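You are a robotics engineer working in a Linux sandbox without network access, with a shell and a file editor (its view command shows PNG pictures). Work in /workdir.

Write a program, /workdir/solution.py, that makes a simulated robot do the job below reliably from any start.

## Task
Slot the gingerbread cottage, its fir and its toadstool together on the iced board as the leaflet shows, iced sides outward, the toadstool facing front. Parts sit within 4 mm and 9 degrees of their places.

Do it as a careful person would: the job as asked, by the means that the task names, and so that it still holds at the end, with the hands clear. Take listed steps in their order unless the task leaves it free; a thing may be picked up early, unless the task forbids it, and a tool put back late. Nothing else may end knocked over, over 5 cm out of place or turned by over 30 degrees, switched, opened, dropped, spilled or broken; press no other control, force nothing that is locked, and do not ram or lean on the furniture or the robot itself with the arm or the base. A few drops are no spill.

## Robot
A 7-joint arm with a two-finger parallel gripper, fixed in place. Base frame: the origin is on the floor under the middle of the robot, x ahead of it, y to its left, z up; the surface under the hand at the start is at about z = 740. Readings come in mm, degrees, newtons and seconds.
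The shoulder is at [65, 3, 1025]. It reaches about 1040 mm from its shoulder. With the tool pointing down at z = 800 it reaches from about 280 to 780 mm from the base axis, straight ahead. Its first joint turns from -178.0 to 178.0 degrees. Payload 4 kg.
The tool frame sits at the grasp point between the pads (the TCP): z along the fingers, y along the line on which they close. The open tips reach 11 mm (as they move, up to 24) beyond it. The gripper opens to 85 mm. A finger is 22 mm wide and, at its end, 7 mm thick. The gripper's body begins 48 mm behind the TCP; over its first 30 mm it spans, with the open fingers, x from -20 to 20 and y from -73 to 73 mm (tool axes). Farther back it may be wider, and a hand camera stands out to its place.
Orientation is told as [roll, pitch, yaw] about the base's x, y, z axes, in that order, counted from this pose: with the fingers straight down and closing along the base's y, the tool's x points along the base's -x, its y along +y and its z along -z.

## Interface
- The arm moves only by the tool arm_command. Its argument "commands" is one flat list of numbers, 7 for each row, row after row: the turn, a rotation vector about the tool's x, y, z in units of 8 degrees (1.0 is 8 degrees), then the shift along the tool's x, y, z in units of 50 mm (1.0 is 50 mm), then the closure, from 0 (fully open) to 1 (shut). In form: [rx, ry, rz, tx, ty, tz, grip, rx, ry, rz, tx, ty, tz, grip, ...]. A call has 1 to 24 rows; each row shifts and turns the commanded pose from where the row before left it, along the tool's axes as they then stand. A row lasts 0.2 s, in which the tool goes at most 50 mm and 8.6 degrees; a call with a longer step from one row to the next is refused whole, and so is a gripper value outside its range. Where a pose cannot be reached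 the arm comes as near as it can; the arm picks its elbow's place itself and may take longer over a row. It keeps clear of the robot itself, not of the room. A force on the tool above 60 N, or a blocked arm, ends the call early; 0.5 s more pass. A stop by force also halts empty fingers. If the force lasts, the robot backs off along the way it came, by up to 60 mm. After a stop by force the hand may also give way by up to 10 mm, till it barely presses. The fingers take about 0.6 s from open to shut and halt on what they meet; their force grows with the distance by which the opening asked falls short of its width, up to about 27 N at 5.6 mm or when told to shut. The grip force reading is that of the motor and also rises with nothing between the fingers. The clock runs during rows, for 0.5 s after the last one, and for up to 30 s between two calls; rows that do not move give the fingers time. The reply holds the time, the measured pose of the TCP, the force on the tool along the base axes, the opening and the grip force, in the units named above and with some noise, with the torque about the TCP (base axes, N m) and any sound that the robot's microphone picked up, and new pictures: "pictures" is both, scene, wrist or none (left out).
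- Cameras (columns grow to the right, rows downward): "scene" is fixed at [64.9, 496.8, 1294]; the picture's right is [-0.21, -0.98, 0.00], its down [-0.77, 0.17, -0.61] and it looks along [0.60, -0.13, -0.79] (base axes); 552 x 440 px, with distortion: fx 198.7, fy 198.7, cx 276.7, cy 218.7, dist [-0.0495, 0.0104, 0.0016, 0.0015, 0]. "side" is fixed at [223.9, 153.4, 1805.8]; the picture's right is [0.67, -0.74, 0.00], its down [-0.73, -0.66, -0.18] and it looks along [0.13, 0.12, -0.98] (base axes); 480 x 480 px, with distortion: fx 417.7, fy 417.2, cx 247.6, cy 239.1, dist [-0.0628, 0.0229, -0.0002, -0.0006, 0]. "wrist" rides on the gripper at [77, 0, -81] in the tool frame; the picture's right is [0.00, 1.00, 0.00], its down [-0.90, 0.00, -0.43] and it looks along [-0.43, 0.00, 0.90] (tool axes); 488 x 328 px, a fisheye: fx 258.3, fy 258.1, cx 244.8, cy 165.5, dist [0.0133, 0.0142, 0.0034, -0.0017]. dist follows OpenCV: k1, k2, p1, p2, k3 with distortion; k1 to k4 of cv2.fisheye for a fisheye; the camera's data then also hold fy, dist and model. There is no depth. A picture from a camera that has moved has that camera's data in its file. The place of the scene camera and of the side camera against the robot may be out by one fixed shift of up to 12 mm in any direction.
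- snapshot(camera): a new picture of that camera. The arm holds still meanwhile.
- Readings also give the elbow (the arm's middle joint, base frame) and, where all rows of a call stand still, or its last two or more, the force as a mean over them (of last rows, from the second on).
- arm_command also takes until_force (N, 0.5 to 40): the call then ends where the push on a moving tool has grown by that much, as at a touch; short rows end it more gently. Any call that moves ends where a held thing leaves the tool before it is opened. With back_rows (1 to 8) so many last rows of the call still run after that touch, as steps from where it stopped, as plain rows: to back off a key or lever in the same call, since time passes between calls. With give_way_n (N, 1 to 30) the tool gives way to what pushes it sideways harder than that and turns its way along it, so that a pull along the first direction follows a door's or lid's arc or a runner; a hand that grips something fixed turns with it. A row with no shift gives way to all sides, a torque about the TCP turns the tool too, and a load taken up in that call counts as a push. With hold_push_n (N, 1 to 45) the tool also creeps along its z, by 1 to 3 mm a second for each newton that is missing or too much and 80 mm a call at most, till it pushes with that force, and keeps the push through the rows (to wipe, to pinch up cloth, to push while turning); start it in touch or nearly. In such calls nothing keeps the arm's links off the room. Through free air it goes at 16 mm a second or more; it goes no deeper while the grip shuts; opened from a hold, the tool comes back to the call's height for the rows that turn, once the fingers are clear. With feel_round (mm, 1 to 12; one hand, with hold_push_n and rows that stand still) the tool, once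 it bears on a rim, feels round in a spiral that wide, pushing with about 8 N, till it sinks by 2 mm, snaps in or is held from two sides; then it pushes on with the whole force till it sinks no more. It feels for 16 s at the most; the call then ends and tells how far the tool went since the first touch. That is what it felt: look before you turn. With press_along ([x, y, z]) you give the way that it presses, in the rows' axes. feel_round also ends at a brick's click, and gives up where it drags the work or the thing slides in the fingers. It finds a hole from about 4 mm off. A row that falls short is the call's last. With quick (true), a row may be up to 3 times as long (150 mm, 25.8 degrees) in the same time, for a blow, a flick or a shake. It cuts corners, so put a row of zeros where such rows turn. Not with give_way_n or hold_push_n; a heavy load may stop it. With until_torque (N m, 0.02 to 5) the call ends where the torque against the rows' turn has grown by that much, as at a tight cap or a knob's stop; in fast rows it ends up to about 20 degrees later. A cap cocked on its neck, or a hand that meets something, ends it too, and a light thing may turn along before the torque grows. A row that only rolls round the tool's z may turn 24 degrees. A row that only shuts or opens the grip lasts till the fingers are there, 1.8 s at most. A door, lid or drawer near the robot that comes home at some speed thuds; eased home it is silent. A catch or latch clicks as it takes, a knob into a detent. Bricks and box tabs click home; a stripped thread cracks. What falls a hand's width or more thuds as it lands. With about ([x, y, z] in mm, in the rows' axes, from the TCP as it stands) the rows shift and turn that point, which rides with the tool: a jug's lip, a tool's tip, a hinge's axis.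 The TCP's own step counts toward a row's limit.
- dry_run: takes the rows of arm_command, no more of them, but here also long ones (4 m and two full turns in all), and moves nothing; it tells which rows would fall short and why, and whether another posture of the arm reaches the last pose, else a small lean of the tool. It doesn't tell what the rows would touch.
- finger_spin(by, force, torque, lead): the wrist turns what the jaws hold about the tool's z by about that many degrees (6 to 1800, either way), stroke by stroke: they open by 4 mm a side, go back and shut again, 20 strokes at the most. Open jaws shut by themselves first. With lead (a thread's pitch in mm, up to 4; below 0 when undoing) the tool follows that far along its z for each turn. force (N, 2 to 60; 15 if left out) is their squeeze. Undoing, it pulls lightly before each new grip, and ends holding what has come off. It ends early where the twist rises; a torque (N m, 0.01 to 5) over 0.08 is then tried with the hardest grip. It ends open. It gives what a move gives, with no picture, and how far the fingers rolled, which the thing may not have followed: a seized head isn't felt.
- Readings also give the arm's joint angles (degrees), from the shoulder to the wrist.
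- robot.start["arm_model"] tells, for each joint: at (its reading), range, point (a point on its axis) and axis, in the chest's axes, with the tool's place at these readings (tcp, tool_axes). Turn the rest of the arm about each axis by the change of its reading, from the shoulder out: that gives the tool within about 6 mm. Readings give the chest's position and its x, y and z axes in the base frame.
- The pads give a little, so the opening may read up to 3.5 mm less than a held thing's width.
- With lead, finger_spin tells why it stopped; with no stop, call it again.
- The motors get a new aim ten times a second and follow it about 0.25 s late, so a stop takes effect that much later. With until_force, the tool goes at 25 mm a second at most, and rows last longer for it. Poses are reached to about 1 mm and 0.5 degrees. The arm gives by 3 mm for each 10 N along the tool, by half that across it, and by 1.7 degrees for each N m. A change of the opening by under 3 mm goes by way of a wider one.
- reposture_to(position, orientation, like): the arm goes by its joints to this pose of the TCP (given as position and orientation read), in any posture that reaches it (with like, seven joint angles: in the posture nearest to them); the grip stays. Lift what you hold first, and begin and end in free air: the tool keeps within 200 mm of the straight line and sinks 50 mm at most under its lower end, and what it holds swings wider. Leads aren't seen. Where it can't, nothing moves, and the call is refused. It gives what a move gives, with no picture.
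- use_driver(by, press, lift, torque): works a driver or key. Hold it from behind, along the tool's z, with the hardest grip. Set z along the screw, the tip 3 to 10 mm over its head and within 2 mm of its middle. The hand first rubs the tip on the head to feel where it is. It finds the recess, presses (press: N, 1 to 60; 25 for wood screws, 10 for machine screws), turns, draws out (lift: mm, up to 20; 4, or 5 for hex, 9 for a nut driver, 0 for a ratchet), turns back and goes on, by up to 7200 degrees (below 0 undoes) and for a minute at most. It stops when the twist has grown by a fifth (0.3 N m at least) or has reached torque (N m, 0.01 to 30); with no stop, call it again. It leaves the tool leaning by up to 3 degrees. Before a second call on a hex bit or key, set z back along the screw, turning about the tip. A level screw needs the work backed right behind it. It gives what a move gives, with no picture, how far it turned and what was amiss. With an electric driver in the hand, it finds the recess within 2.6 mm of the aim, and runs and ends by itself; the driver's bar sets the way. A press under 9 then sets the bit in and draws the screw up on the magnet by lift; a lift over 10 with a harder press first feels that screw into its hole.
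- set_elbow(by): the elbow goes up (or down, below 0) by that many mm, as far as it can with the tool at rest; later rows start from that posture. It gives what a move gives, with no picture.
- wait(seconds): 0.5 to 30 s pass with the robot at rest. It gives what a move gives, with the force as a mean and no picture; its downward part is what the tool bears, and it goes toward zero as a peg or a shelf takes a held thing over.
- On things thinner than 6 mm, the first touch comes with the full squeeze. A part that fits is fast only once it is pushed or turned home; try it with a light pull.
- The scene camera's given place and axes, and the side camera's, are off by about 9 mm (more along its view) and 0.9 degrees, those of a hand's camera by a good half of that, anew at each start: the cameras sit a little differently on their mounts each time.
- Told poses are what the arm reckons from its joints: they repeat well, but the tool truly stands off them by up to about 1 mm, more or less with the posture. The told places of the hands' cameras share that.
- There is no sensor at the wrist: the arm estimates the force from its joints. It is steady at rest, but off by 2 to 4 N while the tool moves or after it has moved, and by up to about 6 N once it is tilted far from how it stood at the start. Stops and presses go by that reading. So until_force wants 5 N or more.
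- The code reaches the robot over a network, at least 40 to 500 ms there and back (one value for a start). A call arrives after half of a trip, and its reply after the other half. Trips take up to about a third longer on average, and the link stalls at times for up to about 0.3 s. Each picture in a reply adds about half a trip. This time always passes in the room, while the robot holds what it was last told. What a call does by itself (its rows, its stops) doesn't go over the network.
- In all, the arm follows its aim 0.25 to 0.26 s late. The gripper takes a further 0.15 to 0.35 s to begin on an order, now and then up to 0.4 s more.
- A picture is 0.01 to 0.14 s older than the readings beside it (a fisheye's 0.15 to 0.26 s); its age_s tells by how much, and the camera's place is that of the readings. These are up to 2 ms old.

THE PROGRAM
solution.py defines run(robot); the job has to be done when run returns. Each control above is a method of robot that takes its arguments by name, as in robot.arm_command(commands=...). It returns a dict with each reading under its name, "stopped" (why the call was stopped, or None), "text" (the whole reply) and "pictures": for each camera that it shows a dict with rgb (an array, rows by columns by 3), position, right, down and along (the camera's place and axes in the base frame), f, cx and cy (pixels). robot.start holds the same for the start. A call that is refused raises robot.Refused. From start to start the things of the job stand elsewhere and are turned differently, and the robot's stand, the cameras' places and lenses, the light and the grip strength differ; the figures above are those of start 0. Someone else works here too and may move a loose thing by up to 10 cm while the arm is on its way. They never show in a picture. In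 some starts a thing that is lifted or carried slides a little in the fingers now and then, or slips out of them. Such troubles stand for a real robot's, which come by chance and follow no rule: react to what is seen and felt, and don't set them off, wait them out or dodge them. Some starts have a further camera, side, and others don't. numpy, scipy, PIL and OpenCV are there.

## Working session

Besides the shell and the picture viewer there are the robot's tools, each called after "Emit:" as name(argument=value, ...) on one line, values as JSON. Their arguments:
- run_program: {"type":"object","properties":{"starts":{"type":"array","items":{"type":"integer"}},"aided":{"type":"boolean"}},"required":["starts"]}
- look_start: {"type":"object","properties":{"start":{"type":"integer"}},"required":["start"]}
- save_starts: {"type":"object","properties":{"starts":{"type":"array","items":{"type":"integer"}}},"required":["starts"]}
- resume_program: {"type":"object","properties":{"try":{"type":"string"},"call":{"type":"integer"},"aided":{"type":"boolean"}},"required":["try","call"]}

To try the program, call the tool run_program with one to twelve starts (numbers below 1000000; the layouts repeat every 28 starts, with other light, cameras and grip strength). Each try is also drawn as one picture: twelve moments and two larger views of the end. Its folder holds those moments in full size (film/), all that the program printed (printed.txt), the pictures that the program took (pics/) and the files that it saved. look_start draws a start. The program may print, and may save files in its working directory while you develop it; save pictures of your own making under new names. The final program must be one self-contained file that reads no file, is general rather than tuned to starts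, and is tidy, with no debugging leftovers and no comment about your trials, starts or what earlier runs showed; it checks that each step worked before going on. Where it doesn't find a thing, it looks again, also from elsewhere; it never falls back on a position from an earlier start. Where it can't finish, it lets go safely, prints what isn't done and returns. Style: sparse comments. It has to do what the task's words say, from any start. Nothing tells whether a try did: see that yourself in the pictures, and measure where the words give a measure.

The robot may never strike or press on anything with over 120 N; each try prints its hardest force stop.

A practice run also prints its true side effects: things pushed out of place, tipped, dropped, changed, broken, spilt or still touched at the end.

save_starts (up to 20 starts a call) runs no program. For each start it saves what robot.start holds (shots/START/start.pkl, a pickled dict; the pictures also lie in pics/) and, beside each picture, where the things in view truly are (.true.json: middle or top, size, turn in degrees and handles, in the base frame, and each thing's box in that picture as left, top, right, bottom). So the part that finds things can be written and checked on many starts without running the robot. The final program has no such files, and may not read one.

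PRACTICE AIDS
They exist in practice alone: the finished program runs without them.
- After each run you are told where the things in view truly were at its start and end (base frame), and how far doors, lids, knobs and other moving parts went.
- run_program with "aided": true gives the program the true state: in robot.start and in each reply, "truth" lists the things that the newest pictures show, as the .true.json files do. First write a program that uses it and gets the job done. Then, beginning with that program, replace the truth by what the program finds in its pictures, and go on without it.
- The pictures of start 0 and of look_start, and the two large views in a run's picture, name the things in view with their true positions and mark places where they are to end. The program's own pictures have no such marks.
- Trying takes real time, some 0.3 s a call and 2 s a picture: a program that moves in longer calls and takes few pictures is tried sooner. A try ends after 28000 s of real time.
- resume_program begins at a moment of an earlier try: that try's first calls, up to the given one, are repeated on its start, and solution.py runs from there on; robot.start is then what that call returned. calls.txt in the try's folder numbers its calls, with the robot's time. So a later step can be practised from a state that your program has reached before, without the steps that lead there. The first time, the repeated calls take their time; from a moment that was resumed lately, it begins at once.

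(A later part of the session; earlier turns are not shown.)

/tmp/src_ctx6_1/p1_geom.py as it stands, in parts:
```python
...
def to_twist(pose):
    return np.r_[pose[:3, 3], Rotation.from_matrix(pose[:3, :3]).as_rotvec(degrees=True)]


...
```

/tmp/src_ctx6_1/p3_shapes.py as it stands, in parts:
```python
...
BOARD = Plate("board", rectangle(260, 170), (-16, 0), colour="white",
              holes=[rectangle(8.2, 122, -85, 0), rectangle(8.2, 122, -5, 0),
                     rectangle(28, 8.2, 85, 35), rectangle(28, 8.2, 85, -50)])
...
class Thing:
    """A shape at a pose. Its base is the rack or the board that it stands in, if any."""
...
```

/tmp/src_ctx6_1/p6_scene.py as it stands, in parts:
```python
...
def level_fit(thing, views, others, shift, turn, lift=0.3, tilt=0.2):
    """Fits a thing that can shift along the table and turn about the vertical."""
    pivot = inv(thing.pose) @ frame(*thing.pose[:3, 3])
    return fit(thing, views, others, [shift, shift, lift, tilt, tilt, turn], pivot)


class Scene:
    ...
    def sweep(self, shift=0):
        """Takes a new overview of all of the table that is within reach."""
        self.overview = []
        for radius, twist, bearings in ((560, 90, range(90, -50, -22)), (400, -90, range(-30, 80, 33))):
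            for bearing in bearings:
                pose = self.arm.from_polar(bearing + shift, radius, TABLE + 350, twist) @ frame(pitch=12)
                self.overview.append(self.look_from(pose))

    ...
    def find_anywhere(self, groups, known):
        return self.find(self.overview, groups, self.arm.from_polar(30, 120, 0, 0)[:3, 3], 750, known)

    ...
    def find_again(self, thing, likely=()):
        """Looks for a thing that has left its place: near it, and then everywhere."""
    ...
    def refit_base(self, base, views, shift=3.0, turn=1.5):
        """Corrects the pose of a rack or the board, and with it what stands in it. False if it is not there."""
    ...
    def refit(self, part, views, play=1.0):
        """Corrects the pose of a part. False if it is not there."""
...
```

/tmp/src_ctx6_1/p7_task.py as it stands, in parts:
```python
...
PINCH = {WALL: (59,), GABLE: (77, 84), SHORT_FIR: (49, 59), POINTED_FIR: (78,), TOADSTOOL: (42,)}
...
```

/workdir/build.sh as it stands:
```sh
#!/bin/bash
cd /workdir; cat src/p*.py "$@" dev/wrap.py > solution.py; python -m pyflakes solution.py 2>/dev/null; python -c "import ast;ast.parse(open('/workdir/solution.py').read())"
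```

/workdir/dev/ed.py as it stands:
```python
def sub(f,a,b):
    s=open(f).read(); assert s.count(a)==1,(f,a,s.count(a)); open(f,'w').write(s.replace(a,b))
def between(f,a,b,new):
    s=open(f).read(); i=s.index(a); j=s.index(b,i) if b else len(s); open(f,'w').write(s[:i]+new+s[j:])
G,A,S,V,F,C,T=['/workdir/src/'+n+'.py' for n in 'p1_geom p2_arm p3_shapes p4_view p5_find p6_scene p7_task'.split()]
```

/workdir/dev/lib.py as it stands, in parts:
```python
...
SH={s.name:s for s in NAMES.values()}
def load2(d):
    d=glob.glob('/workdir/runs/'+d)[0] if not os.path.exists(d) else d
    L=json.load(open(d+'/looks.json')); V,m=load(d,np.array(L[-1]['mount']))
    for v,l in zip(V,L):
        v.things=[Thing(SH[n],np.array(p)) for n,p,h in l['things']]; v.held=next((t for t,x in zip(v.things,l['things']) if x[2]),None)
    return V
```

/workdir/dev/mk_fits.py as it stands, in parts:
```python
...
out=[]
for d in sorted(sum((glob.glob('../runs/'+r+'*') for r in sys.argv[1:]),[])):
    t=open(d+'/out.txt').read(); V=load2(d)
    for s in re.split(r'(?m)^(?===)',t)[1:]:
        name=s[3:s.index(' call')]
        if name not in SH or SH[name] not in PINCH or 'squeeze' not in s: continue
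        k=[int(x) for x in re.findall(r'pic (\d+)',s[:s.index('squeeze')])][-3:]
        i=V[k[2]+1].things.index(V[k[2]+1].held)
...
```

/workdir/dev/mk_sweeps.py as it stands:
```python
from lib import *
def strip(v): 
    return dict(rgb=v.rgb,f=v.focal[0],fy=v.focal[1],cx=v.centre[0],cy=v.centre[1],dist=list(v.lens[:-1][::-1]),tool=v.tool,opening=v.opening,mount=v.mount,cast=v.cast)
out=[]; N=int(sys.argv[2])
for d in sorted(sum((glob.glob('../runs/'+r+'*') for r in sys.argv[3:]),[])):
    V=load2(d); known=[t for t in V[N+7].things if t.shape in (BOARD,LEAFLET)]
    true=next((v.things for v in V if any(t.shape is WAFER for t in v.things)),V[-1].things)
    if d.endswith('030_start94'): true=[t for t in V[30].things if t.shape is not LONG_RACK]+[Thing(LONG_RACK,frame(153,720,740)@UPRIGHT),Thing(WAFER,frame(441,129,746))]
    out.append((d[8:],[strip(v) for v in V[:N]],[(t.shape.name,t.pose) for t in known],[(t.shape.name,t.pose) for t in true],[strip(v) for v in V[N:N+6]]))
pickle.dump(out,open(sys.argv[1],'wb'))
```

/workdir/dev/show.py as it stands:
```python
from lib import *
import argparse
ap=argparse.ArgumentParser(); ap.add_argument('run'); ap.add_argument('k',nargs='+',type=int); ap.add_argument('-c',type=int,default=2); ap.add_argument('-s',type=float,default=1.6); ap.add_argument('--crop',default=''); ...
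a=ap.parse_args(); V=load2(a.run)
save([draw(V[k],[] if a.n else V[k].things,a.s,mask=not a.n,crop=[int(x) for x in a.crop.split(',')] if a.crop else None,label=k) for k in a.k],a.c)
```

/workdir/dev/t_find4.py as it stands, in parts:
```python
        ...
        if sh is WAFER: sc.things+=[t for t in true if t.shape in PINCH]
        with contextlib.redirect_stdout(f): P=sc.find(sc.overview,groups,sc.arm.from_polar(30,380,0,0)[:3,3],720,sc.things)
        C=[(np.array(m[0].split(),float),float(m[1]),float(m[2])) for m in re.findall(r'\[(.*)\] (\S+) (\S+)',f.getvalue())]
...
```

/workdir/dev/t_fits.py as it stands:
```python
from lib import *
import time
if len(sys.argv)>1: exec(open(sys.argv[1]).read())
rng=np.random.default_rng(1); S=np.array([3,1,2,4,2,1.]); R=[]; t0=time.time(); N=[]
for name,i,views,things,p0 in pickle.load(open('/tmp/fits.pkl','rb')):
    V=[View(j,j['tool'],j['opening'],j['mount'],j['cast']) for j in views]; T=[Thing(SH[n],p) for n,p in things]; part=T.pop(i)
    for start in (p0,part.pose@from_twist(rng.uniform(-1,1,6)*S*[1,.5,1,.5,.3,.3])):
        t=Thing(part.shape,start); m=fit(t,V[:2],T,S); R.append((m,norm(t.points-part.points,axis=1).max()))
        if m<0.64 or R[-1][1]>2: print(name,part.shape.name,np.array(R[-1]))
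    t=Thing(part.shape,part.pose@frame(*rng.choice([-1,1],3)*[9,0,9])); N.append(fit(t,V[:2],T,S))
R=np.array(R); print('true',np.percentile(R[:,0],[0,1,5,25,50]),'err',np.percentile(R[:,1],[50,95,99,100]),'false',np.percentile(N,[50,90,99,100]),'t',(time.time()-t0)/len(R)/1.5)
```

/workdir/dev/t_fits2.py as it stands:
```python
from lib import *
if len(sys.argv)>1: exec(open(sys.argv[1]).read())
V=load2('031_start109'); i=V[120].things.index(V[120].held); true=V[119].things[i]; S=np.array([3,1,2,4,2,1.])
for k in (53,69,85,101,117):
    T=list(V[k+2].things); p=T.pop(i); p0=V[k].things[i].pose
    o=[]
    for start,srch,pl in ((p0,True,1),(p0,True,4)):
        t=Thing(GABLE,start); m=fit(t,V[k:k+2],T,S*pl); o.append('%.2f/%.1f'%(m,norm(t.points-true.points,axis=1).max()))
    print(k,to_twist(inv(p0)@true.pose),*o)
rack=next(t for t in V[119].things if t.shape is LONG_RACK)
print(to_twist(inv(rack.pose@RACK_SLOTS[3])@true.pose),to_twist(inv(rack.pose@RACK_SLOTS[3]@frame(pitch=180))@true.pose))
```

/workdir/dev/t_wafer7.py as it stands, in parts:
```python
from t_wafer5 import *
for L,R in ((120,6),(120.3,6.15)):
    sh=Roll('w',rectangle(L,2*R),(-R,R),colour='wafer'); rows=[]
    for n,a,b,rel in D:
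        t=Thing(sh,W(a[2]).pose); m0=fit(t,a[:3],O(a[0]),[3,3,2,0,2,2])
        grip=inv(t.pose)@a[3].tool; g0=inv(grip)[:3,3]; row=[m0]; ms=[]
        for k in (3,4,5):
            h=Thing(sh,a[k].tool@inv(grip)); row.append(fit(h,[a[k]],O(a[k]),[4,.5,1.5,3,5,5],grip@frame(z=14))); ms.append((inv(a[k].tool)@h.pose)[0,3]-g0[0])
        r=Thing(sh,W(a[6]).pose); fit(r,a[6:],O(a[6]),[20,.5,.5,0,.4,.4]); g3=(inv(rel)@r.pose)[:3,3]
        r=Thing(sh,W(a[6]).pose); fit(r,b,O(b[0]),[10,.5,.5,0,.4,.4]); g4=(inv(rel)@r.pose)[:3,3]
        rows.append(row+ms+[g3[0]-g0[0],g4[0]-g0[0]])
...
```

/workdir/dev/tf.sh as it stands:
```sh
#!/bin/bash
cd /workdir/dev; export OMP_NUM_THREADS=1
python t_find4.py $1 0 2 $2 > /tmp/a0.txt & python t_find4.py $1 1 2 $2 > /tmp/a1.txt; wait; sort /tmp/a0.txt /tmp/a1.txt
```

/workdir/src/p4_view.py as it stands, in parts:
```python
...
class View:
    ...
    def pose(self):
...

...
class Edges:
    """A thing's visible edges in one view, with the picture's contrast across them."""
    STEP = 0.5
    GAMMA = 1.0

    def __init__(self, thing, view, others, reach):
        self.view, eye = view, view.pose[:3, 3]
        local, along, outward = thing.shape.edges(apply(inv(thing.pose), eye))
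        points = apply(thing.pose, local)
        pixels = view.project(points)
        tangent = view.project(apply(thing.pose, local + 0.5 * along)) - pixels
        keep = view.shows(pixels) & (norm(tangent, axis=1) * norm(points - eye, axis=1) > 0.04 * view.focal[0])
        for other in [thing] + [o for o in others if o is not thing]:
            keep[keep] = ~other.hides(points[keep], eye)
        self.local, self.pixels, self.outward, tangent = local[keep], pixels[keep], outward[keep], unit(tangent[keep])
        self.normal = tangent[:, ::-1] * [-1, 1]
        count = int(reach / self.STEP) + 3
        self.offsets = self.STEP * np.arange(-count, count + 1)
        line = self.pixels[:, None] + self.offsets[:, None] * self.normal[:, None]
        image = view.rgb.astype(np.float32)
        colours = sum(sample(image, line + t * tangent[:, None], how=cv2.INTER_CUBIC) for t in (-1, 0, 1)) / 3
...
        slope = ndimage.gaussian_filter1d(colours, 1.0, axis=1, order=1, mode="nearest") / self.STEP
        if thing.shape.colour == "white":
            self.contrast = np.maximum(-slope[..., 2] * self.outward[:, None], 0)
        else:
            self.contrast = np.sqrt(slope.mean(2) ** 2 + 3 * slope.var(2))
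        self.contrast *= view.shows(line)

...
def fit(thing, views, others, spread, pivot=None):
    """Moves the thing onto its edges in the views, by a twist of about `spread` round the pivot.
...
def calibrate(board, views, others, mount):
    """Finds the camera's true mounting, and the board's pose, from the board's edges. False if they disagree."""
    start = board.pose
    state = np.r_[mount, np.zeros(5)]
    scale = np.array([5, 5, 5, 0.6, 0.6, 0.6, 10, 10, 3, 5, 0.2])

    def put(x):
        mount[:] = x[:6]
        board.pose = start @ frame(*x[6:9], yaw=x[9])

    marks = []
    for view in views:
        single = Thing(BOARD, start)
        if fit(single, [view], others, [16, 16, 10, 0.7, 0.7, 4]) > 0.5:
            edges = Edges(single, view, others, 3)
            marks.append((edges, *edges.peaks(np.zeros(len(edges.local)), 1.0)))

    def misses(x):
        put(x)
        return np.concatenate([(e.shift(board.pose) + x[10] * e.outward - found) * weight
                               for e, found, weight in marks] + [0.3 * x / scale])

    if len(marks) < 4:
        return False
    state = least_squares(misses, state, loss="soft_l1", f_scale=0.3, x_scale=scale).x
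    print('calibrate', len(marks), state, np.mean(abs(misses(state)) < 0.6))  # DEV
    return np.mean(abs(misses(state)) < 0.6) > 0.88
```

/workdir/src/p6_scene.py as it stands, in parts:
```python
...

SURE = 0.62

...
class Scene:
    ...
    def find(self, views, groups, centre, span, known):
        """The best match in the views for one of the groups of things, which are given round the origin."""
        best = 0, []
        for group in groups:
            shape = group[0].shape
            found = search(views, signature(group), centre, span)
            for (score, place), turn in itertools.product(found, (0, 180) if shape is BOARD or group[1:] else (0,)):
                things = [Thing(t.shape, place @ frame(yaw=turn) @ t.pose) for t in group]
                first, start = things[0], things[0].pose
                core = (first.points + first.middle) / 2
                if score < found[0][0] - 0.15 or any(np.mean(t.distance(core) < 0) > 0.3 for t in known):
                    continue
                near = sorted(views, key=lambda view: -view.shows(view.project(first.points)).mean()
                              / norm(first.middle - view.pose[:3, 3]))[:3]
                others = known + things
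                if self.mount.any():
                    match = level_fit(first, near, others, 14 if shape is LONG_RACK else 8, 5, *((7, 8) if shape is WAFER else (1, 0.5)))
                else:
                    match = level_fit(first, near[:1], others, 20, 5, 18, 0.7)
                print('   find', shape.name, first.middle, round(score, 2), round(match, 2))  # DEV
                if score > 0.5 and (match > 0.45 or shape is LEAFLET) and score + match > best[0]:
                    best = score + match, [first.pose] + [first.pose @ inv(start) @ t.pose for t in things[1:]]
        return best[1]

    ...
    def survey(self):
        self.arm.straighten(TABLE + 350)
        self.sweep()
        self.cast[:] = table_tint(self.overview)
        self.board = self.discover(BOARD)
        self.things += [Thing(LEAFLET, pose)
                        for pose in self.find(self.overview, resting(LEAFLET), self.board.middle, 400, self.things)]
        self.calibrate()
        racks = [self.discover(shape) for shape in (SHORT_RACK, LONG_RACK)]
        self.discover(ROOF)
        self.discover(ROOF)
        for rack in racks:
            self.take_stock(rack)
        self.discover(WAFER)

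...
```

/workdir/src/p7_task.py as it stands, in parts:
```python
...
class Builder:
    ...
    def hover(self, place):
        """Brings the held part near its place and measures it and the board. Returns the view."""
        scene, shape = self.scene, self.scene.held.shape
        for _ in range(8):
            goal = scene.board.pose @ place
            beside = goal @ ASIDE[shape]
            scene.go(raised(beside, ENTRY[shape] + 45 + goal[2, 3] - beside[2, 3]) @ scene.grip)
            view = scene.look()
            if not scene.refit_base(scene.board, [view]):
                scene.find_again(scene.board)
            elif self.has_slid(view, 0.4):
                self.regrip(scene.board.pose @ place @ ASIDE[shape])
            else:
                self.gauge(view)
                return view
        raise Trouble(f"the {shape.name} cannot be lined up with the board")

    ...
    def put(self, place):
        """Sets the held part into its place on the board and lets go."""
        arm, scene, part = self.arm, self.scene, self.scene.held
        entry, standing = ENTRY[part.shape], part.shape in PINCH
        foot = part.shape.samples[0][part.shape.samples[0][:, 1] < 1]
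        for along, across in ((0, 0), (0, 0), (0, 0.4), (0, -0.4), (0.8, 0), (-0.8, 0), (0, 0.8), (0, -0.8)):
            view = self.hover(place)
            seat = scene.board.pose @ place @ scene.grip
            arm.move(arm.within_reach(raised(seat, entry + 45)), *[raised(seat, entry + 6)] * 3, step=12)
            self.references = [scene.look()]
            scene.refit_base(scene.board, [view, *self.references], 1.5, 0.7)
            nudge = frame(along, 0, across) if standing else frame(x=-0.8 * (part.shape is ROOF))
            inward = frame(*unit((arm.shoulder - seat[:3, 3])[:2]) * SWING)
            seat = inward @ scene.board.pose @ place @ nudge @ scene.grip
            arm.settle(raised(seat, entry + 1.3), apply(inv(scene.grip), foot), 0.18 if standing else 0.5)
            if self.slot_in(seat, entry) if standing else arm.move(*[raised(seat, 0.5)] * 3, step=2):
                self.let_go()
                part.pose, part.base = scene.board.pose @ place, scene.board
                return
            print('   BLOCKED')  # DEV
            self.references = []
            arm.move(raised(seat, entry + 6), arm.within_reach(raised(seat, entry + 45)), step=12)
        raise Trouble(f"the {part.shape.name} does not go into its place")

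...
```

View /tmp/m.png

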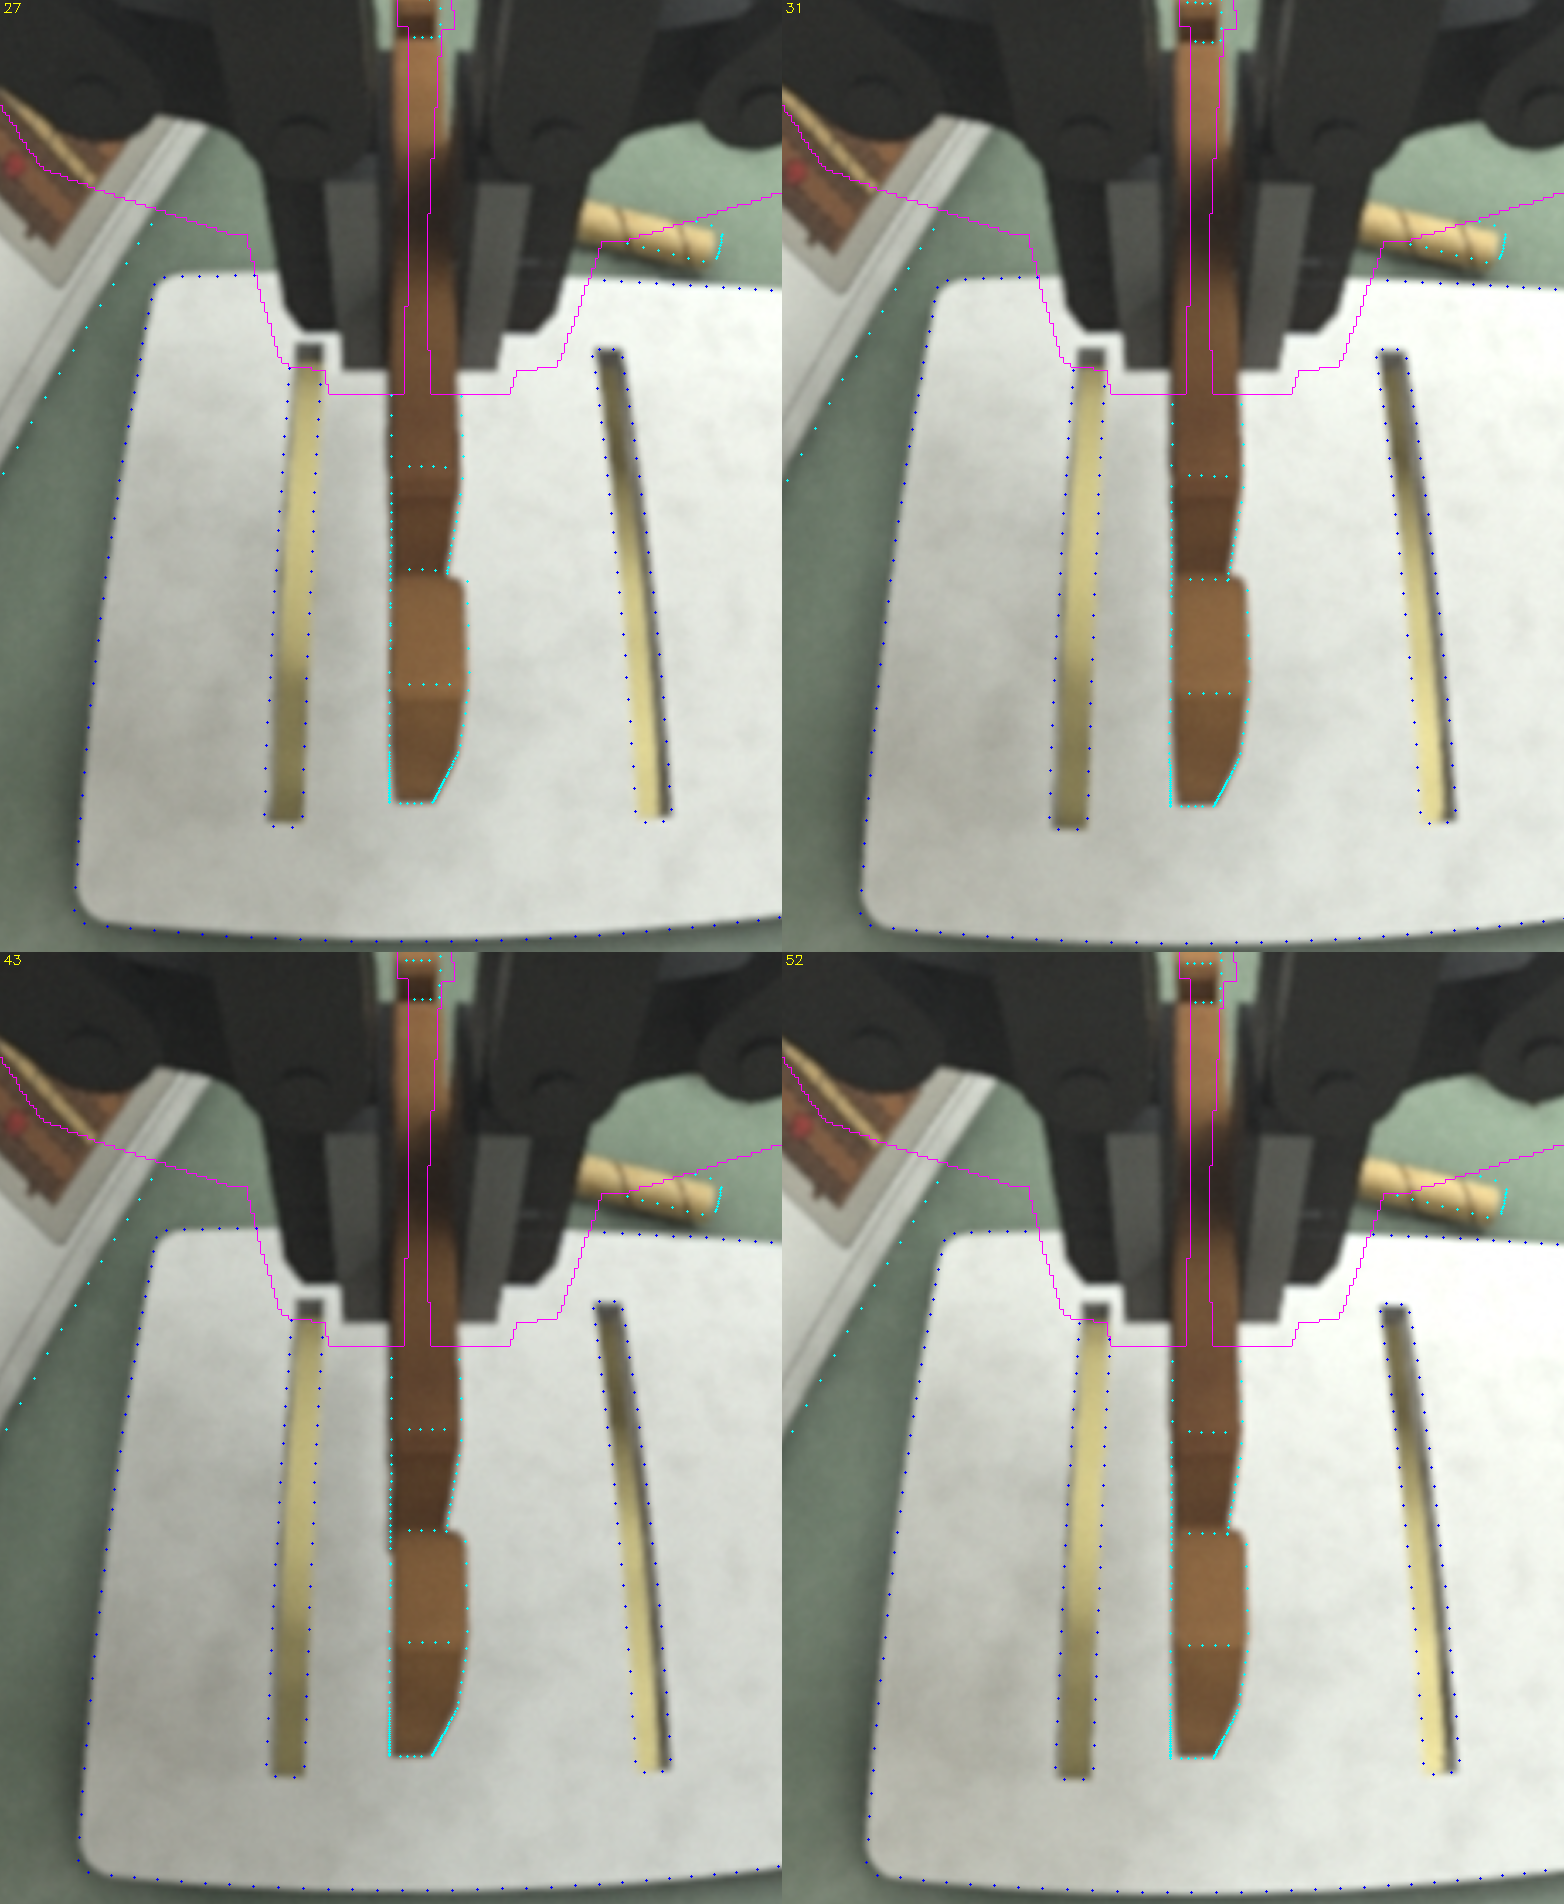

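```bash
cd /workdir; export OMP_NUM_THREADS=1; cp -r src /tmp/src_ctx6_1; PYTHONPATH=dev python - <<'E'
from ed import *
sub(V,'''        slope = ndimage.gaussian_filter1d(colours''','''        level = colours.mean(1, keepdims=True) + 10
        colours = level * (np.maximum(colours + 10, 0) / level) ** self.GAMMA / self.GAMMA
        slope = ndimage.gaussian_filter1d(colours''')
sub(V,"    STEP = 0.5\n","    STEP = 0.5\n    GAMMA = 1.0\n")
E
cd dev; cat > t_gamma.py <<'E'
from lib import *
import re,io
for name in sys.argv[1:]:
    d='../runs/'+name; V=load2(d); t=open(d+'/out.txt').read(); N=11 if name>='031' else 9
    m0=V[0].mount.copy()
    for g in (1.0,2.2):
        Edges.GAMMA=g; V[0].mount[:]=m0
        b=Thing(BOARD,V[N+7].things[0].pose); f=io.StringIO()
        with contextlib.redirect_stdout(f): calibrate(b,V[N:N+6],V[N].things[1:],V[0].mount)
        R=[]; G=[]; Z=[]
        for s in re.split(r'(?m)^(?===)',t)[1:]:
            n=s[3:s.index(' call')]
            if n not in SH or SH[n] not in PINCH or 'RESULT' not in s: continue
            k=[int(x) for x in re.findall(r'pic (\d+)',s)]; i=V[k[-3]].things.index(V[k[-3]].held)
            T=[Thing(x.shape,x.pose) for x in V[k[-1]].things]; vs=[V[j] for j in k[-2:]]; b0=T[0].pose
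            level_fit(T[0],vs,T,3,1.5,1,.15)
            for x in T[1:]:
                if norm(x.middle-T[0].middle)<140: x.pose=T[0].pose@inv(b0)@x.pose
            p0=T[i].pose; m=fit(T[i],vs,T,[3,1,2,4,2,1]); R.append([m,*to_twist(inv(p0)@T[i].pose)[:3]]); Z.append(T[0].pose[2,3])
        print(name,g,f.getvalue()[12:-15],'z %.2f %.2f'%(b.pose[2,3],np.mean(Z)),'|',np.mean(R,0)[[0,2]],np.sqrt(np.mean(np.square(R),0))[[1,3]])
E
python t_gamma.py 031_start106 031_start98 031_start109 > /tmp/a0.txt & python t_gamma.py 031_start104 031_start107 031_start112 > /tmp/a1.txt; wait; cat /tmp/a0.txt /tmp/a1.txt
```

```text
031_start106 1.0 [ 3.32  0.06  8.64  0.11  0.17 -0.38  0.01  0.    0.    0.    0.22] 0.94 z 755.65 755.59 | [ 0.79 -1.05] [0.51 0.42]
031_start106 2.2 [ 3.3   0.18  8.48  0.12  0.17 -0.39  0.02  0.02  0.15  0.01 -0.04] 0.95 z 755.80 755.56 | [ 0.77 -0.68] [0.55 0.36]
031_start98 1.0 [-1.89 -3.06 -9.57 -0.02 -0.46 -0.03  0.07 -0.06 -0.07 -0.04  0.39] 0.89 z 755.71 755.96 | [ 0.78 -1.11] [0.64 0.63]
031_start98 2.2 [-1.96 -2.93 -9.78 -0.   -0.44 -0.04  0.03 -0.09  0.14 -0.02  0.17] 0.90 z 755.92 755.96 | [ 0.76 -0.74] [0.57 0.42]
031_start109 1.0 [-3.7   4.91 -5.77 -0.02  0.2  -0.29 -0.05  0.01 -0.27  0.02  0.29] 0.9 z 755.28 755.62 | [ 0.78 -0.67] [0.61 0.43]
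031_start109 2.2 [-3.74  4.97 -5.87 -0.02  0.21 -0.31 -0.03  0.03 -0.13  0.04 -0.01] 0.96 z 755.41 755.52 | [ 0.76 -0.28] [0.56 0.43]
031_start104 1.0 [-4.73 -0.29 -6.13 -0.26 -0.09 -0.03  0.01  0.01 -0.   -0.02  0.15] 0.95 z 755.51 755.70 | [ 0.86 -0.22] [0.31 0.38]
031_start104 2.2 [-4.76 -0.2  -6.14 -0.25 -0.09 -0.02  0.02 -0.03  0.07 -0.02 -0.04] 0.96 z 755.58 755.66 | [0.84 0.03] [0.37 0.38]
031_start107 1.0 [-0.06  5.2  11.51  0.31  0.12  0.32 -0.01  0.01 -0.02  0.01  0.13] 0.9 z 755.57 755.57 | [ 0.82 -0.45] [0.36 0.33]
031_start107 2.2 [-0.08  5.29 11.44  0.32  0.13  0.33 -0.03 -0.02  0.07  0.01 -0.05] 0.96 z 755.67 755.55 | [ 0.81 -0.17] [0.34 0.29]
031_start112 1.0 [ 5.66  4.41 -4.53  0.48 -0.32  0.43  0.04  0.01  0.13 -0.02  0.22] 0.95 z 756.28 756.79 | [ 0.83 -0.16] [0.65 0.38]
031_start112 2.2 [ 5.65  4.44 -4.44  0.49 -0.32  0.43  0.04  0.01  0.11 -0.02 -0.01] 0.96 z 756.26 756.60 | [0.82 0.15] [0.6  0.37]
```

```bash
cd /workdir; export OMP_NUM_THREADS=1; PYTHONPATH=dev python - <<'E'
from ed import *
sub(V,"    GAMMA = 1.0\n","")
sub(V,'''        level = colours.mean(1, keepdims=True) + 10
        colours = level * (np.maximum(colours + 10, 0) / level) ** self.GAMMA / self.GAMMA
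        slope = ndimage.gaussian_filter1d(colours,''','''        # Blur shifts an edge toward its dark side unless the light is counted linearly.
        level = colours.mean(1, keepdims=True) + 10
        light = level * (np.maximum(colours + 10, 0) / level) ** 2.2 / 2.2
        slope = ndimage.gaussian_filter1d(light,''')
sub(V,"< 0.6) > 0.88","< 0.6) > 0.82")
sub(C,"SURE = 0.62","SURE = 0.56")
sub(T,"(0, -0.4), (0.8, 0), (-0.8, 0), (0, 0.8), (0, -0.8))","(0, -0.4), (0, 0.8), (0, -0.8), (0.8, 0), (-0.8, 0))")
E
cd dev; (python t_fits.py; python t_fits2.py | head -5; python t_wafer7.py | grep -A3 "^120 ") > /tmp/b0.txt & python mk_sweeps.py /tmp/sweeps11.pkl 11 031; wait; cat /tmp/b0.txt; ./tf.sh /tmp/sweeps11.pkl slrw; cd ..; grep -n "base board 0.[56]" runs/029*/out.txt runs/03*/out.txt; grep -n "gauge 0.[345]" runs/029*/out.txt runs/03*/out.txt
```

```text
030_start101 pointed fir [0.64 0.61]
030_start101 pointed fir [0.64 0.55]
031_start109 short fir [0.6  0.94]
031_start109 short fir [0.59 0.62]
031_start94 pointed fir [0.6  0.48]
031_start94 pointed fir [0.64 0.54]
true [0.59 0.64 0.68 0.76 0.83] err [0.3  0.68 1.06 1.69] false [0.3  0.37 0.4  0.43] t 0.0625687073051678
53 [-0.44 -0.34 -1.77  0.07  0.4  -0.21] 0.73/0.6 0.73/0.6
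69 [-0.45 -0.47 -1.77  0.08  0.38 -0.23] 0.75/0.5 0.74/0.6
85 [-0.41 -0.32 -1.89  0.05  0.29 -0.26] 0.74/0.4 0.75/0.4
101 [-0.45 -0.36 -1.89  0.04  0.31 -0.28] 0.77/0.6 0.76/0.6
117 [-0.31 -0.49 -1.88  0.03  0.33 -0.31] 0.78/0.4 0.73/0.3
120 6 
 [0.87 0.95 0.87 0.9  0.   0.07 0.2  0.03 0.18] 
 [0.06 0.04 0.07 0.05 0.28 0.28 0.91 0.28 0.8 ] 
 [1.   1.   1.   0.98 0.83 0.9  4.19 0.59 4.7 ]
runs/030_start99/out.txt:286:      base board 0.67 [ 0.36  0.16  0.01 -0.    0.   -0.18]
runs/030_start99/out.txt:289:      base board 0.63 [-0.37 -0.09  0.12 -0.    0.   -0.06]
runs/031_start113/out.txt:278:      base board 0.68 [ 0.04  0.13  0.    0.    0.   -0.1 ]
runs/031_start113/out.txt:281:      base board 0.59 [ 0.04 -0.04  0.   -0.   -0.    0.  ]
runs/029_start77/out.txt:436:      gauge 0.42 [-0.02  0.   -0.    0.   -0.    0.  ] 6.9 2.6
runs/029_start91/out.txt:247:      gauge 0.58 [ 1.29  0.08 -0.6  -2.77 -1.07 -1.07] 16.0 10.5
runs/029_start92/out.txt:410:      gauge 0.36 [-0.02  0.   -0.01 -0.   -0.   -0.  ] 6.8 3.2
runs/030_start103/out.txt:357:      gauge 0.41 [-0.03  0.   -0.01  0.   -0.    0.  ] 6.8 4.2
runs/030_start97/out.txt:383:      gauge 0.57 [-0.03  0.   -0.01  0.   -0.    0.  ] 6.8 2.7
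runs/031_start107/out.txt:410:      gauge 0.59 [-0.05  0.   -0.03 -0.   -0.   -0.  ] 6.8 2.8
runs/031_start109/out.txt:441:      gauge 0.4 [-0.04  0.   -0.02  0.    0.    0.  ] 6.8 3.6
runs/031_start112/out.txt:328:      gauge 0.57 [-0.05 -0.    0.01  0.   -0.01 -0.  ] 6.8 2.7
runs/031_start112/out.txt:377:      gauge 0.44 [-0.04  0.   -0.02  0.   -0.01 -0.  ] 6.8 2.1Traceback (most recent call last):
  File "/workdir/dev/t_find4.py", line 10, in <module>
    for key,groups in zip('slrrw',([[Thing(SHORT_RACK,pose)]],[[Thing(LONG_RACK,pose)]+[Thing(WALL,pose@s) for s in RACK_SLOTS]],lying(ROOF),lying(ROOF),lying(WAFER))):
                                                                                                                                 ^^^^^
NameError: name 'lying' is not defined. Did you mean: 'Thing'?
Traceback (most recent call last):
  File "/workdir/dev/t_find4.py", line 10, in <module>
    for key,groups in zip('slrrw',([[Thing(SHORT_RACK,pose)]],[[Thing(LONG_RACK,pose)]+[Thing(WALL,pose@s) for s in RACK_SLOTS]],lying(ROOF),lying(ROOF),lying(WAFER))):
                                                                                                                                 ^^^^^
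NameError: name 'lying' is not defined. Did you mean: 'Thing'?
```

```bash
cd /workdir/dev; export OMP_NUM_THREADS=1; sed -i 's/lying(/resting(/g; s/P=sc.find(sc.overview,groups,sc.arm.from_polar(30,380,0,0)\[:3,3\],720,sc.things)/P=sc.find_anywhere(groups,sc.things)/' t_find4.py; ./tf.sh /tmp/sweeps11.pkl slrw; sed -n 274,296p ../runs/031_start113/out.txt | cut -c1-130; K=$(sed -n 277p ../runs/031_start113/out.txt | grep -o "pic [0-9]*" | cut -c5-); python show.py 031_start113 $K $((K+1)) -c 2 -s 1.5
```

```text
031_start102  90/81#0  83/64  24 | 70/75#1  60/54  31 | 91/86#0  84/56  37 | 90/82#0  84/56  32 | 98/95#0  85/55  53 30
031_start104  91/84#0  79/59  37 | 76/83#0  62/57  40 | 92/82#0  77/59  38 | 90/75#0  77/59  29 | 97/94#0  83/74  34 31
031_start106  89/66#0  80/47  29 | 72/65#1  65/51  21 | 88/75#1  68/35  61 | 89/71#0  68/35  58 | 97/59#0  84/67   5 31
031_start107  91/68#0  80/57  22 | 72/77#1  66/54  29 | 93/82#0   0/ 0 176 | 92/76#0   0/ 0 169 | 97/96#0  85/68  40 31
031_start108  80/83#0  76/63  24 | 77/86#0  65/47  52 | 91/89#0  78/41  62 | 89/80#0  78/41  51 | 98/82#0  84/64  32 32
031_start109  82/81#0  77/60  26 | 71/73#1  61/62  21 | 87/80#1   0/ 0 168 | 90/74#0   0/ 0 165 | 95/92#0  83/64  40 31
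031_start110  92/72#0  81/56  27 | 71/77#1  60/55  33 | 90/78#0   0/ 0 169 | 87/76#0   0/ 0 164 | 91/90#0  69/92  20 31
031_start111 ! 0/ 0#-1 83/64 -148 | 76/74#0  64/57  29 | 91/84#1   0/ 0 176 | 92/79#0   0/ 0 172 | 96/91#1  83/68  36 31
031_start112  79/88#0  76/63  28 | 74/70#0  59/62  23 | 88/88#1   0/ 0 177 | 90/77#0   0/ 0 168 | 95/78#0  82/57  34 31
031_start113  89/83#0  81/63  28 | 70/76#0  58/56  32 | 91/83#0   0/ 0 175 | 88/81#0   0/ 0 170 | 92/88#0  78/69  33 31
031_start94   88/78#0  80/50  36 | 69/79#1  61/57  30 | 90/78#0  69/29  71 | 89/78#0  69/29  70 | 99/87#0  84/60  42 31
031_start98   80/69#0  77/43  30 | 74/65#1  65/51  23 | 94/76#0   0/ 0 171 | 93/76#0   0/ 0 170 | 91/82#0  72/73  28 31
      settle 1 [-0.36 -0.22 -0.39]
      squeeze 13.8 16.3 7.7 7.9
      [pic 80 call 252]
      [pic 81 call 256]
      base board 0.68 [ 0.04  0.13  0.    0.    0.   -0.1 ]
      gauge 0.82 [-0.11  0.09  0.59 -0.09 -0.58 -0.1 ] 16.3 7.7
      [pic 82 call 258]
      base board 0.59 [ 0.04 -0.04  0.   -0.   -0.    0.  ]
      settle 1 [-0.58 -0.31 -0.65]
      [pic 83 call 264]
      [pic 84 call 266]
      base board 0.96 [ 0.16 -0.28 -0.14 -0.03 -0.02  0.13]
      refit roof panel 2 0.77 [ 0.76  0.06 -0.4   0.2  -0.16  0.32]
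   RESULT roof panel [0.86 0.41] [ 0.76  0.06 -0.4   0.2  -0.16  0.32]
== wafer roll call 266
      [pic 85 call 268]
      [pic 86 call 270]
   find stray [382.19 285.72 746.49] 90 0.95 1.0
   find stray [382.18 285.73 746.47] 90 0.94 1.0
   find stray [382.18 285.73 746.51] 90 0.93 1.0
   find stray [382.18 285.73 746.48] 90 0.93 1.0
   find stray [382.18 285.73 746.47] 90 0.93 1.0
   find stray [382.18 285.73 746.51] 90 0.94 1.0
```

View /tmp/m.png

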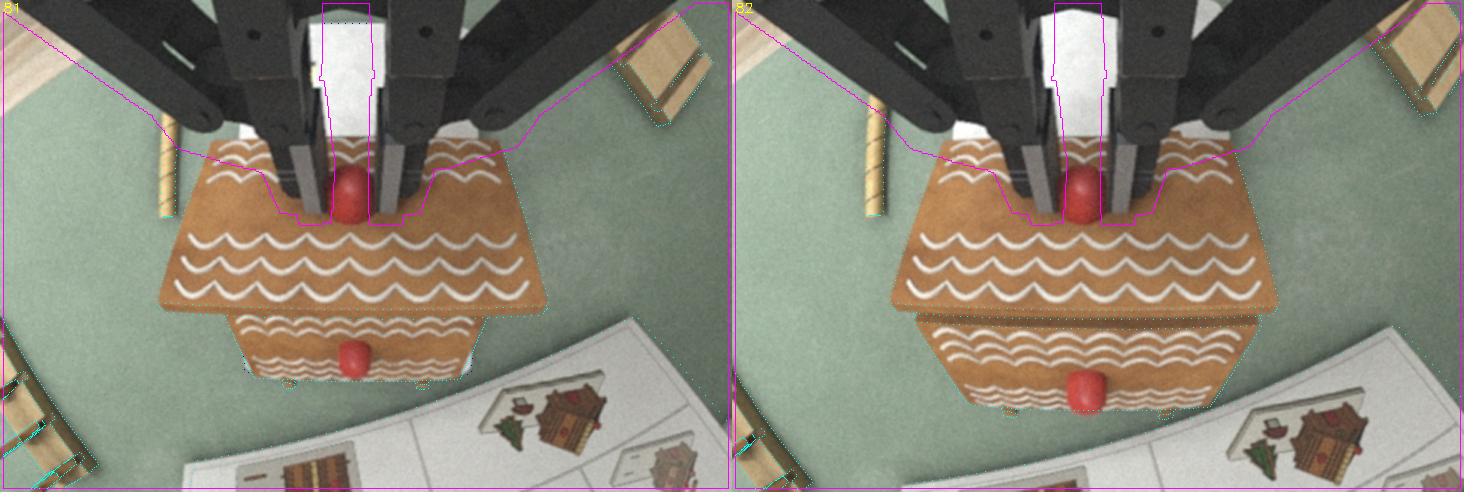

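```bash
cd /workdir; export OMP_NUM_THREADS=1; PYTHONPATH=dev python - <<'E'
from ed import *
sub(T,'''            if not scene.refit_base(scene.board, [view]):
                scene.find_again(scene.board)
            elif''','''            if not (scene.refit_base(scene.board, [view]) or any(scene.refit(t, [view], 0.2) for t in self.placed[-1:])):
                scene.find_again(scene.board)
            elif''')
sub(C,"and score + match > best[0]:","and 2 * score + match > best[0]:")
sub(C,"best = score + match, [first.pose]","best = 2 * score + match, [first.pose]")
sub(C,'''                self.sweep()
                poses = self.find_anywhere(groups, others)''','''                self.sweep(self.arm.random.uniform(-11, 6))
                poses = self.find_anywhere(groups, others)''')
E
./build.sh
```

```text
(no output)
```

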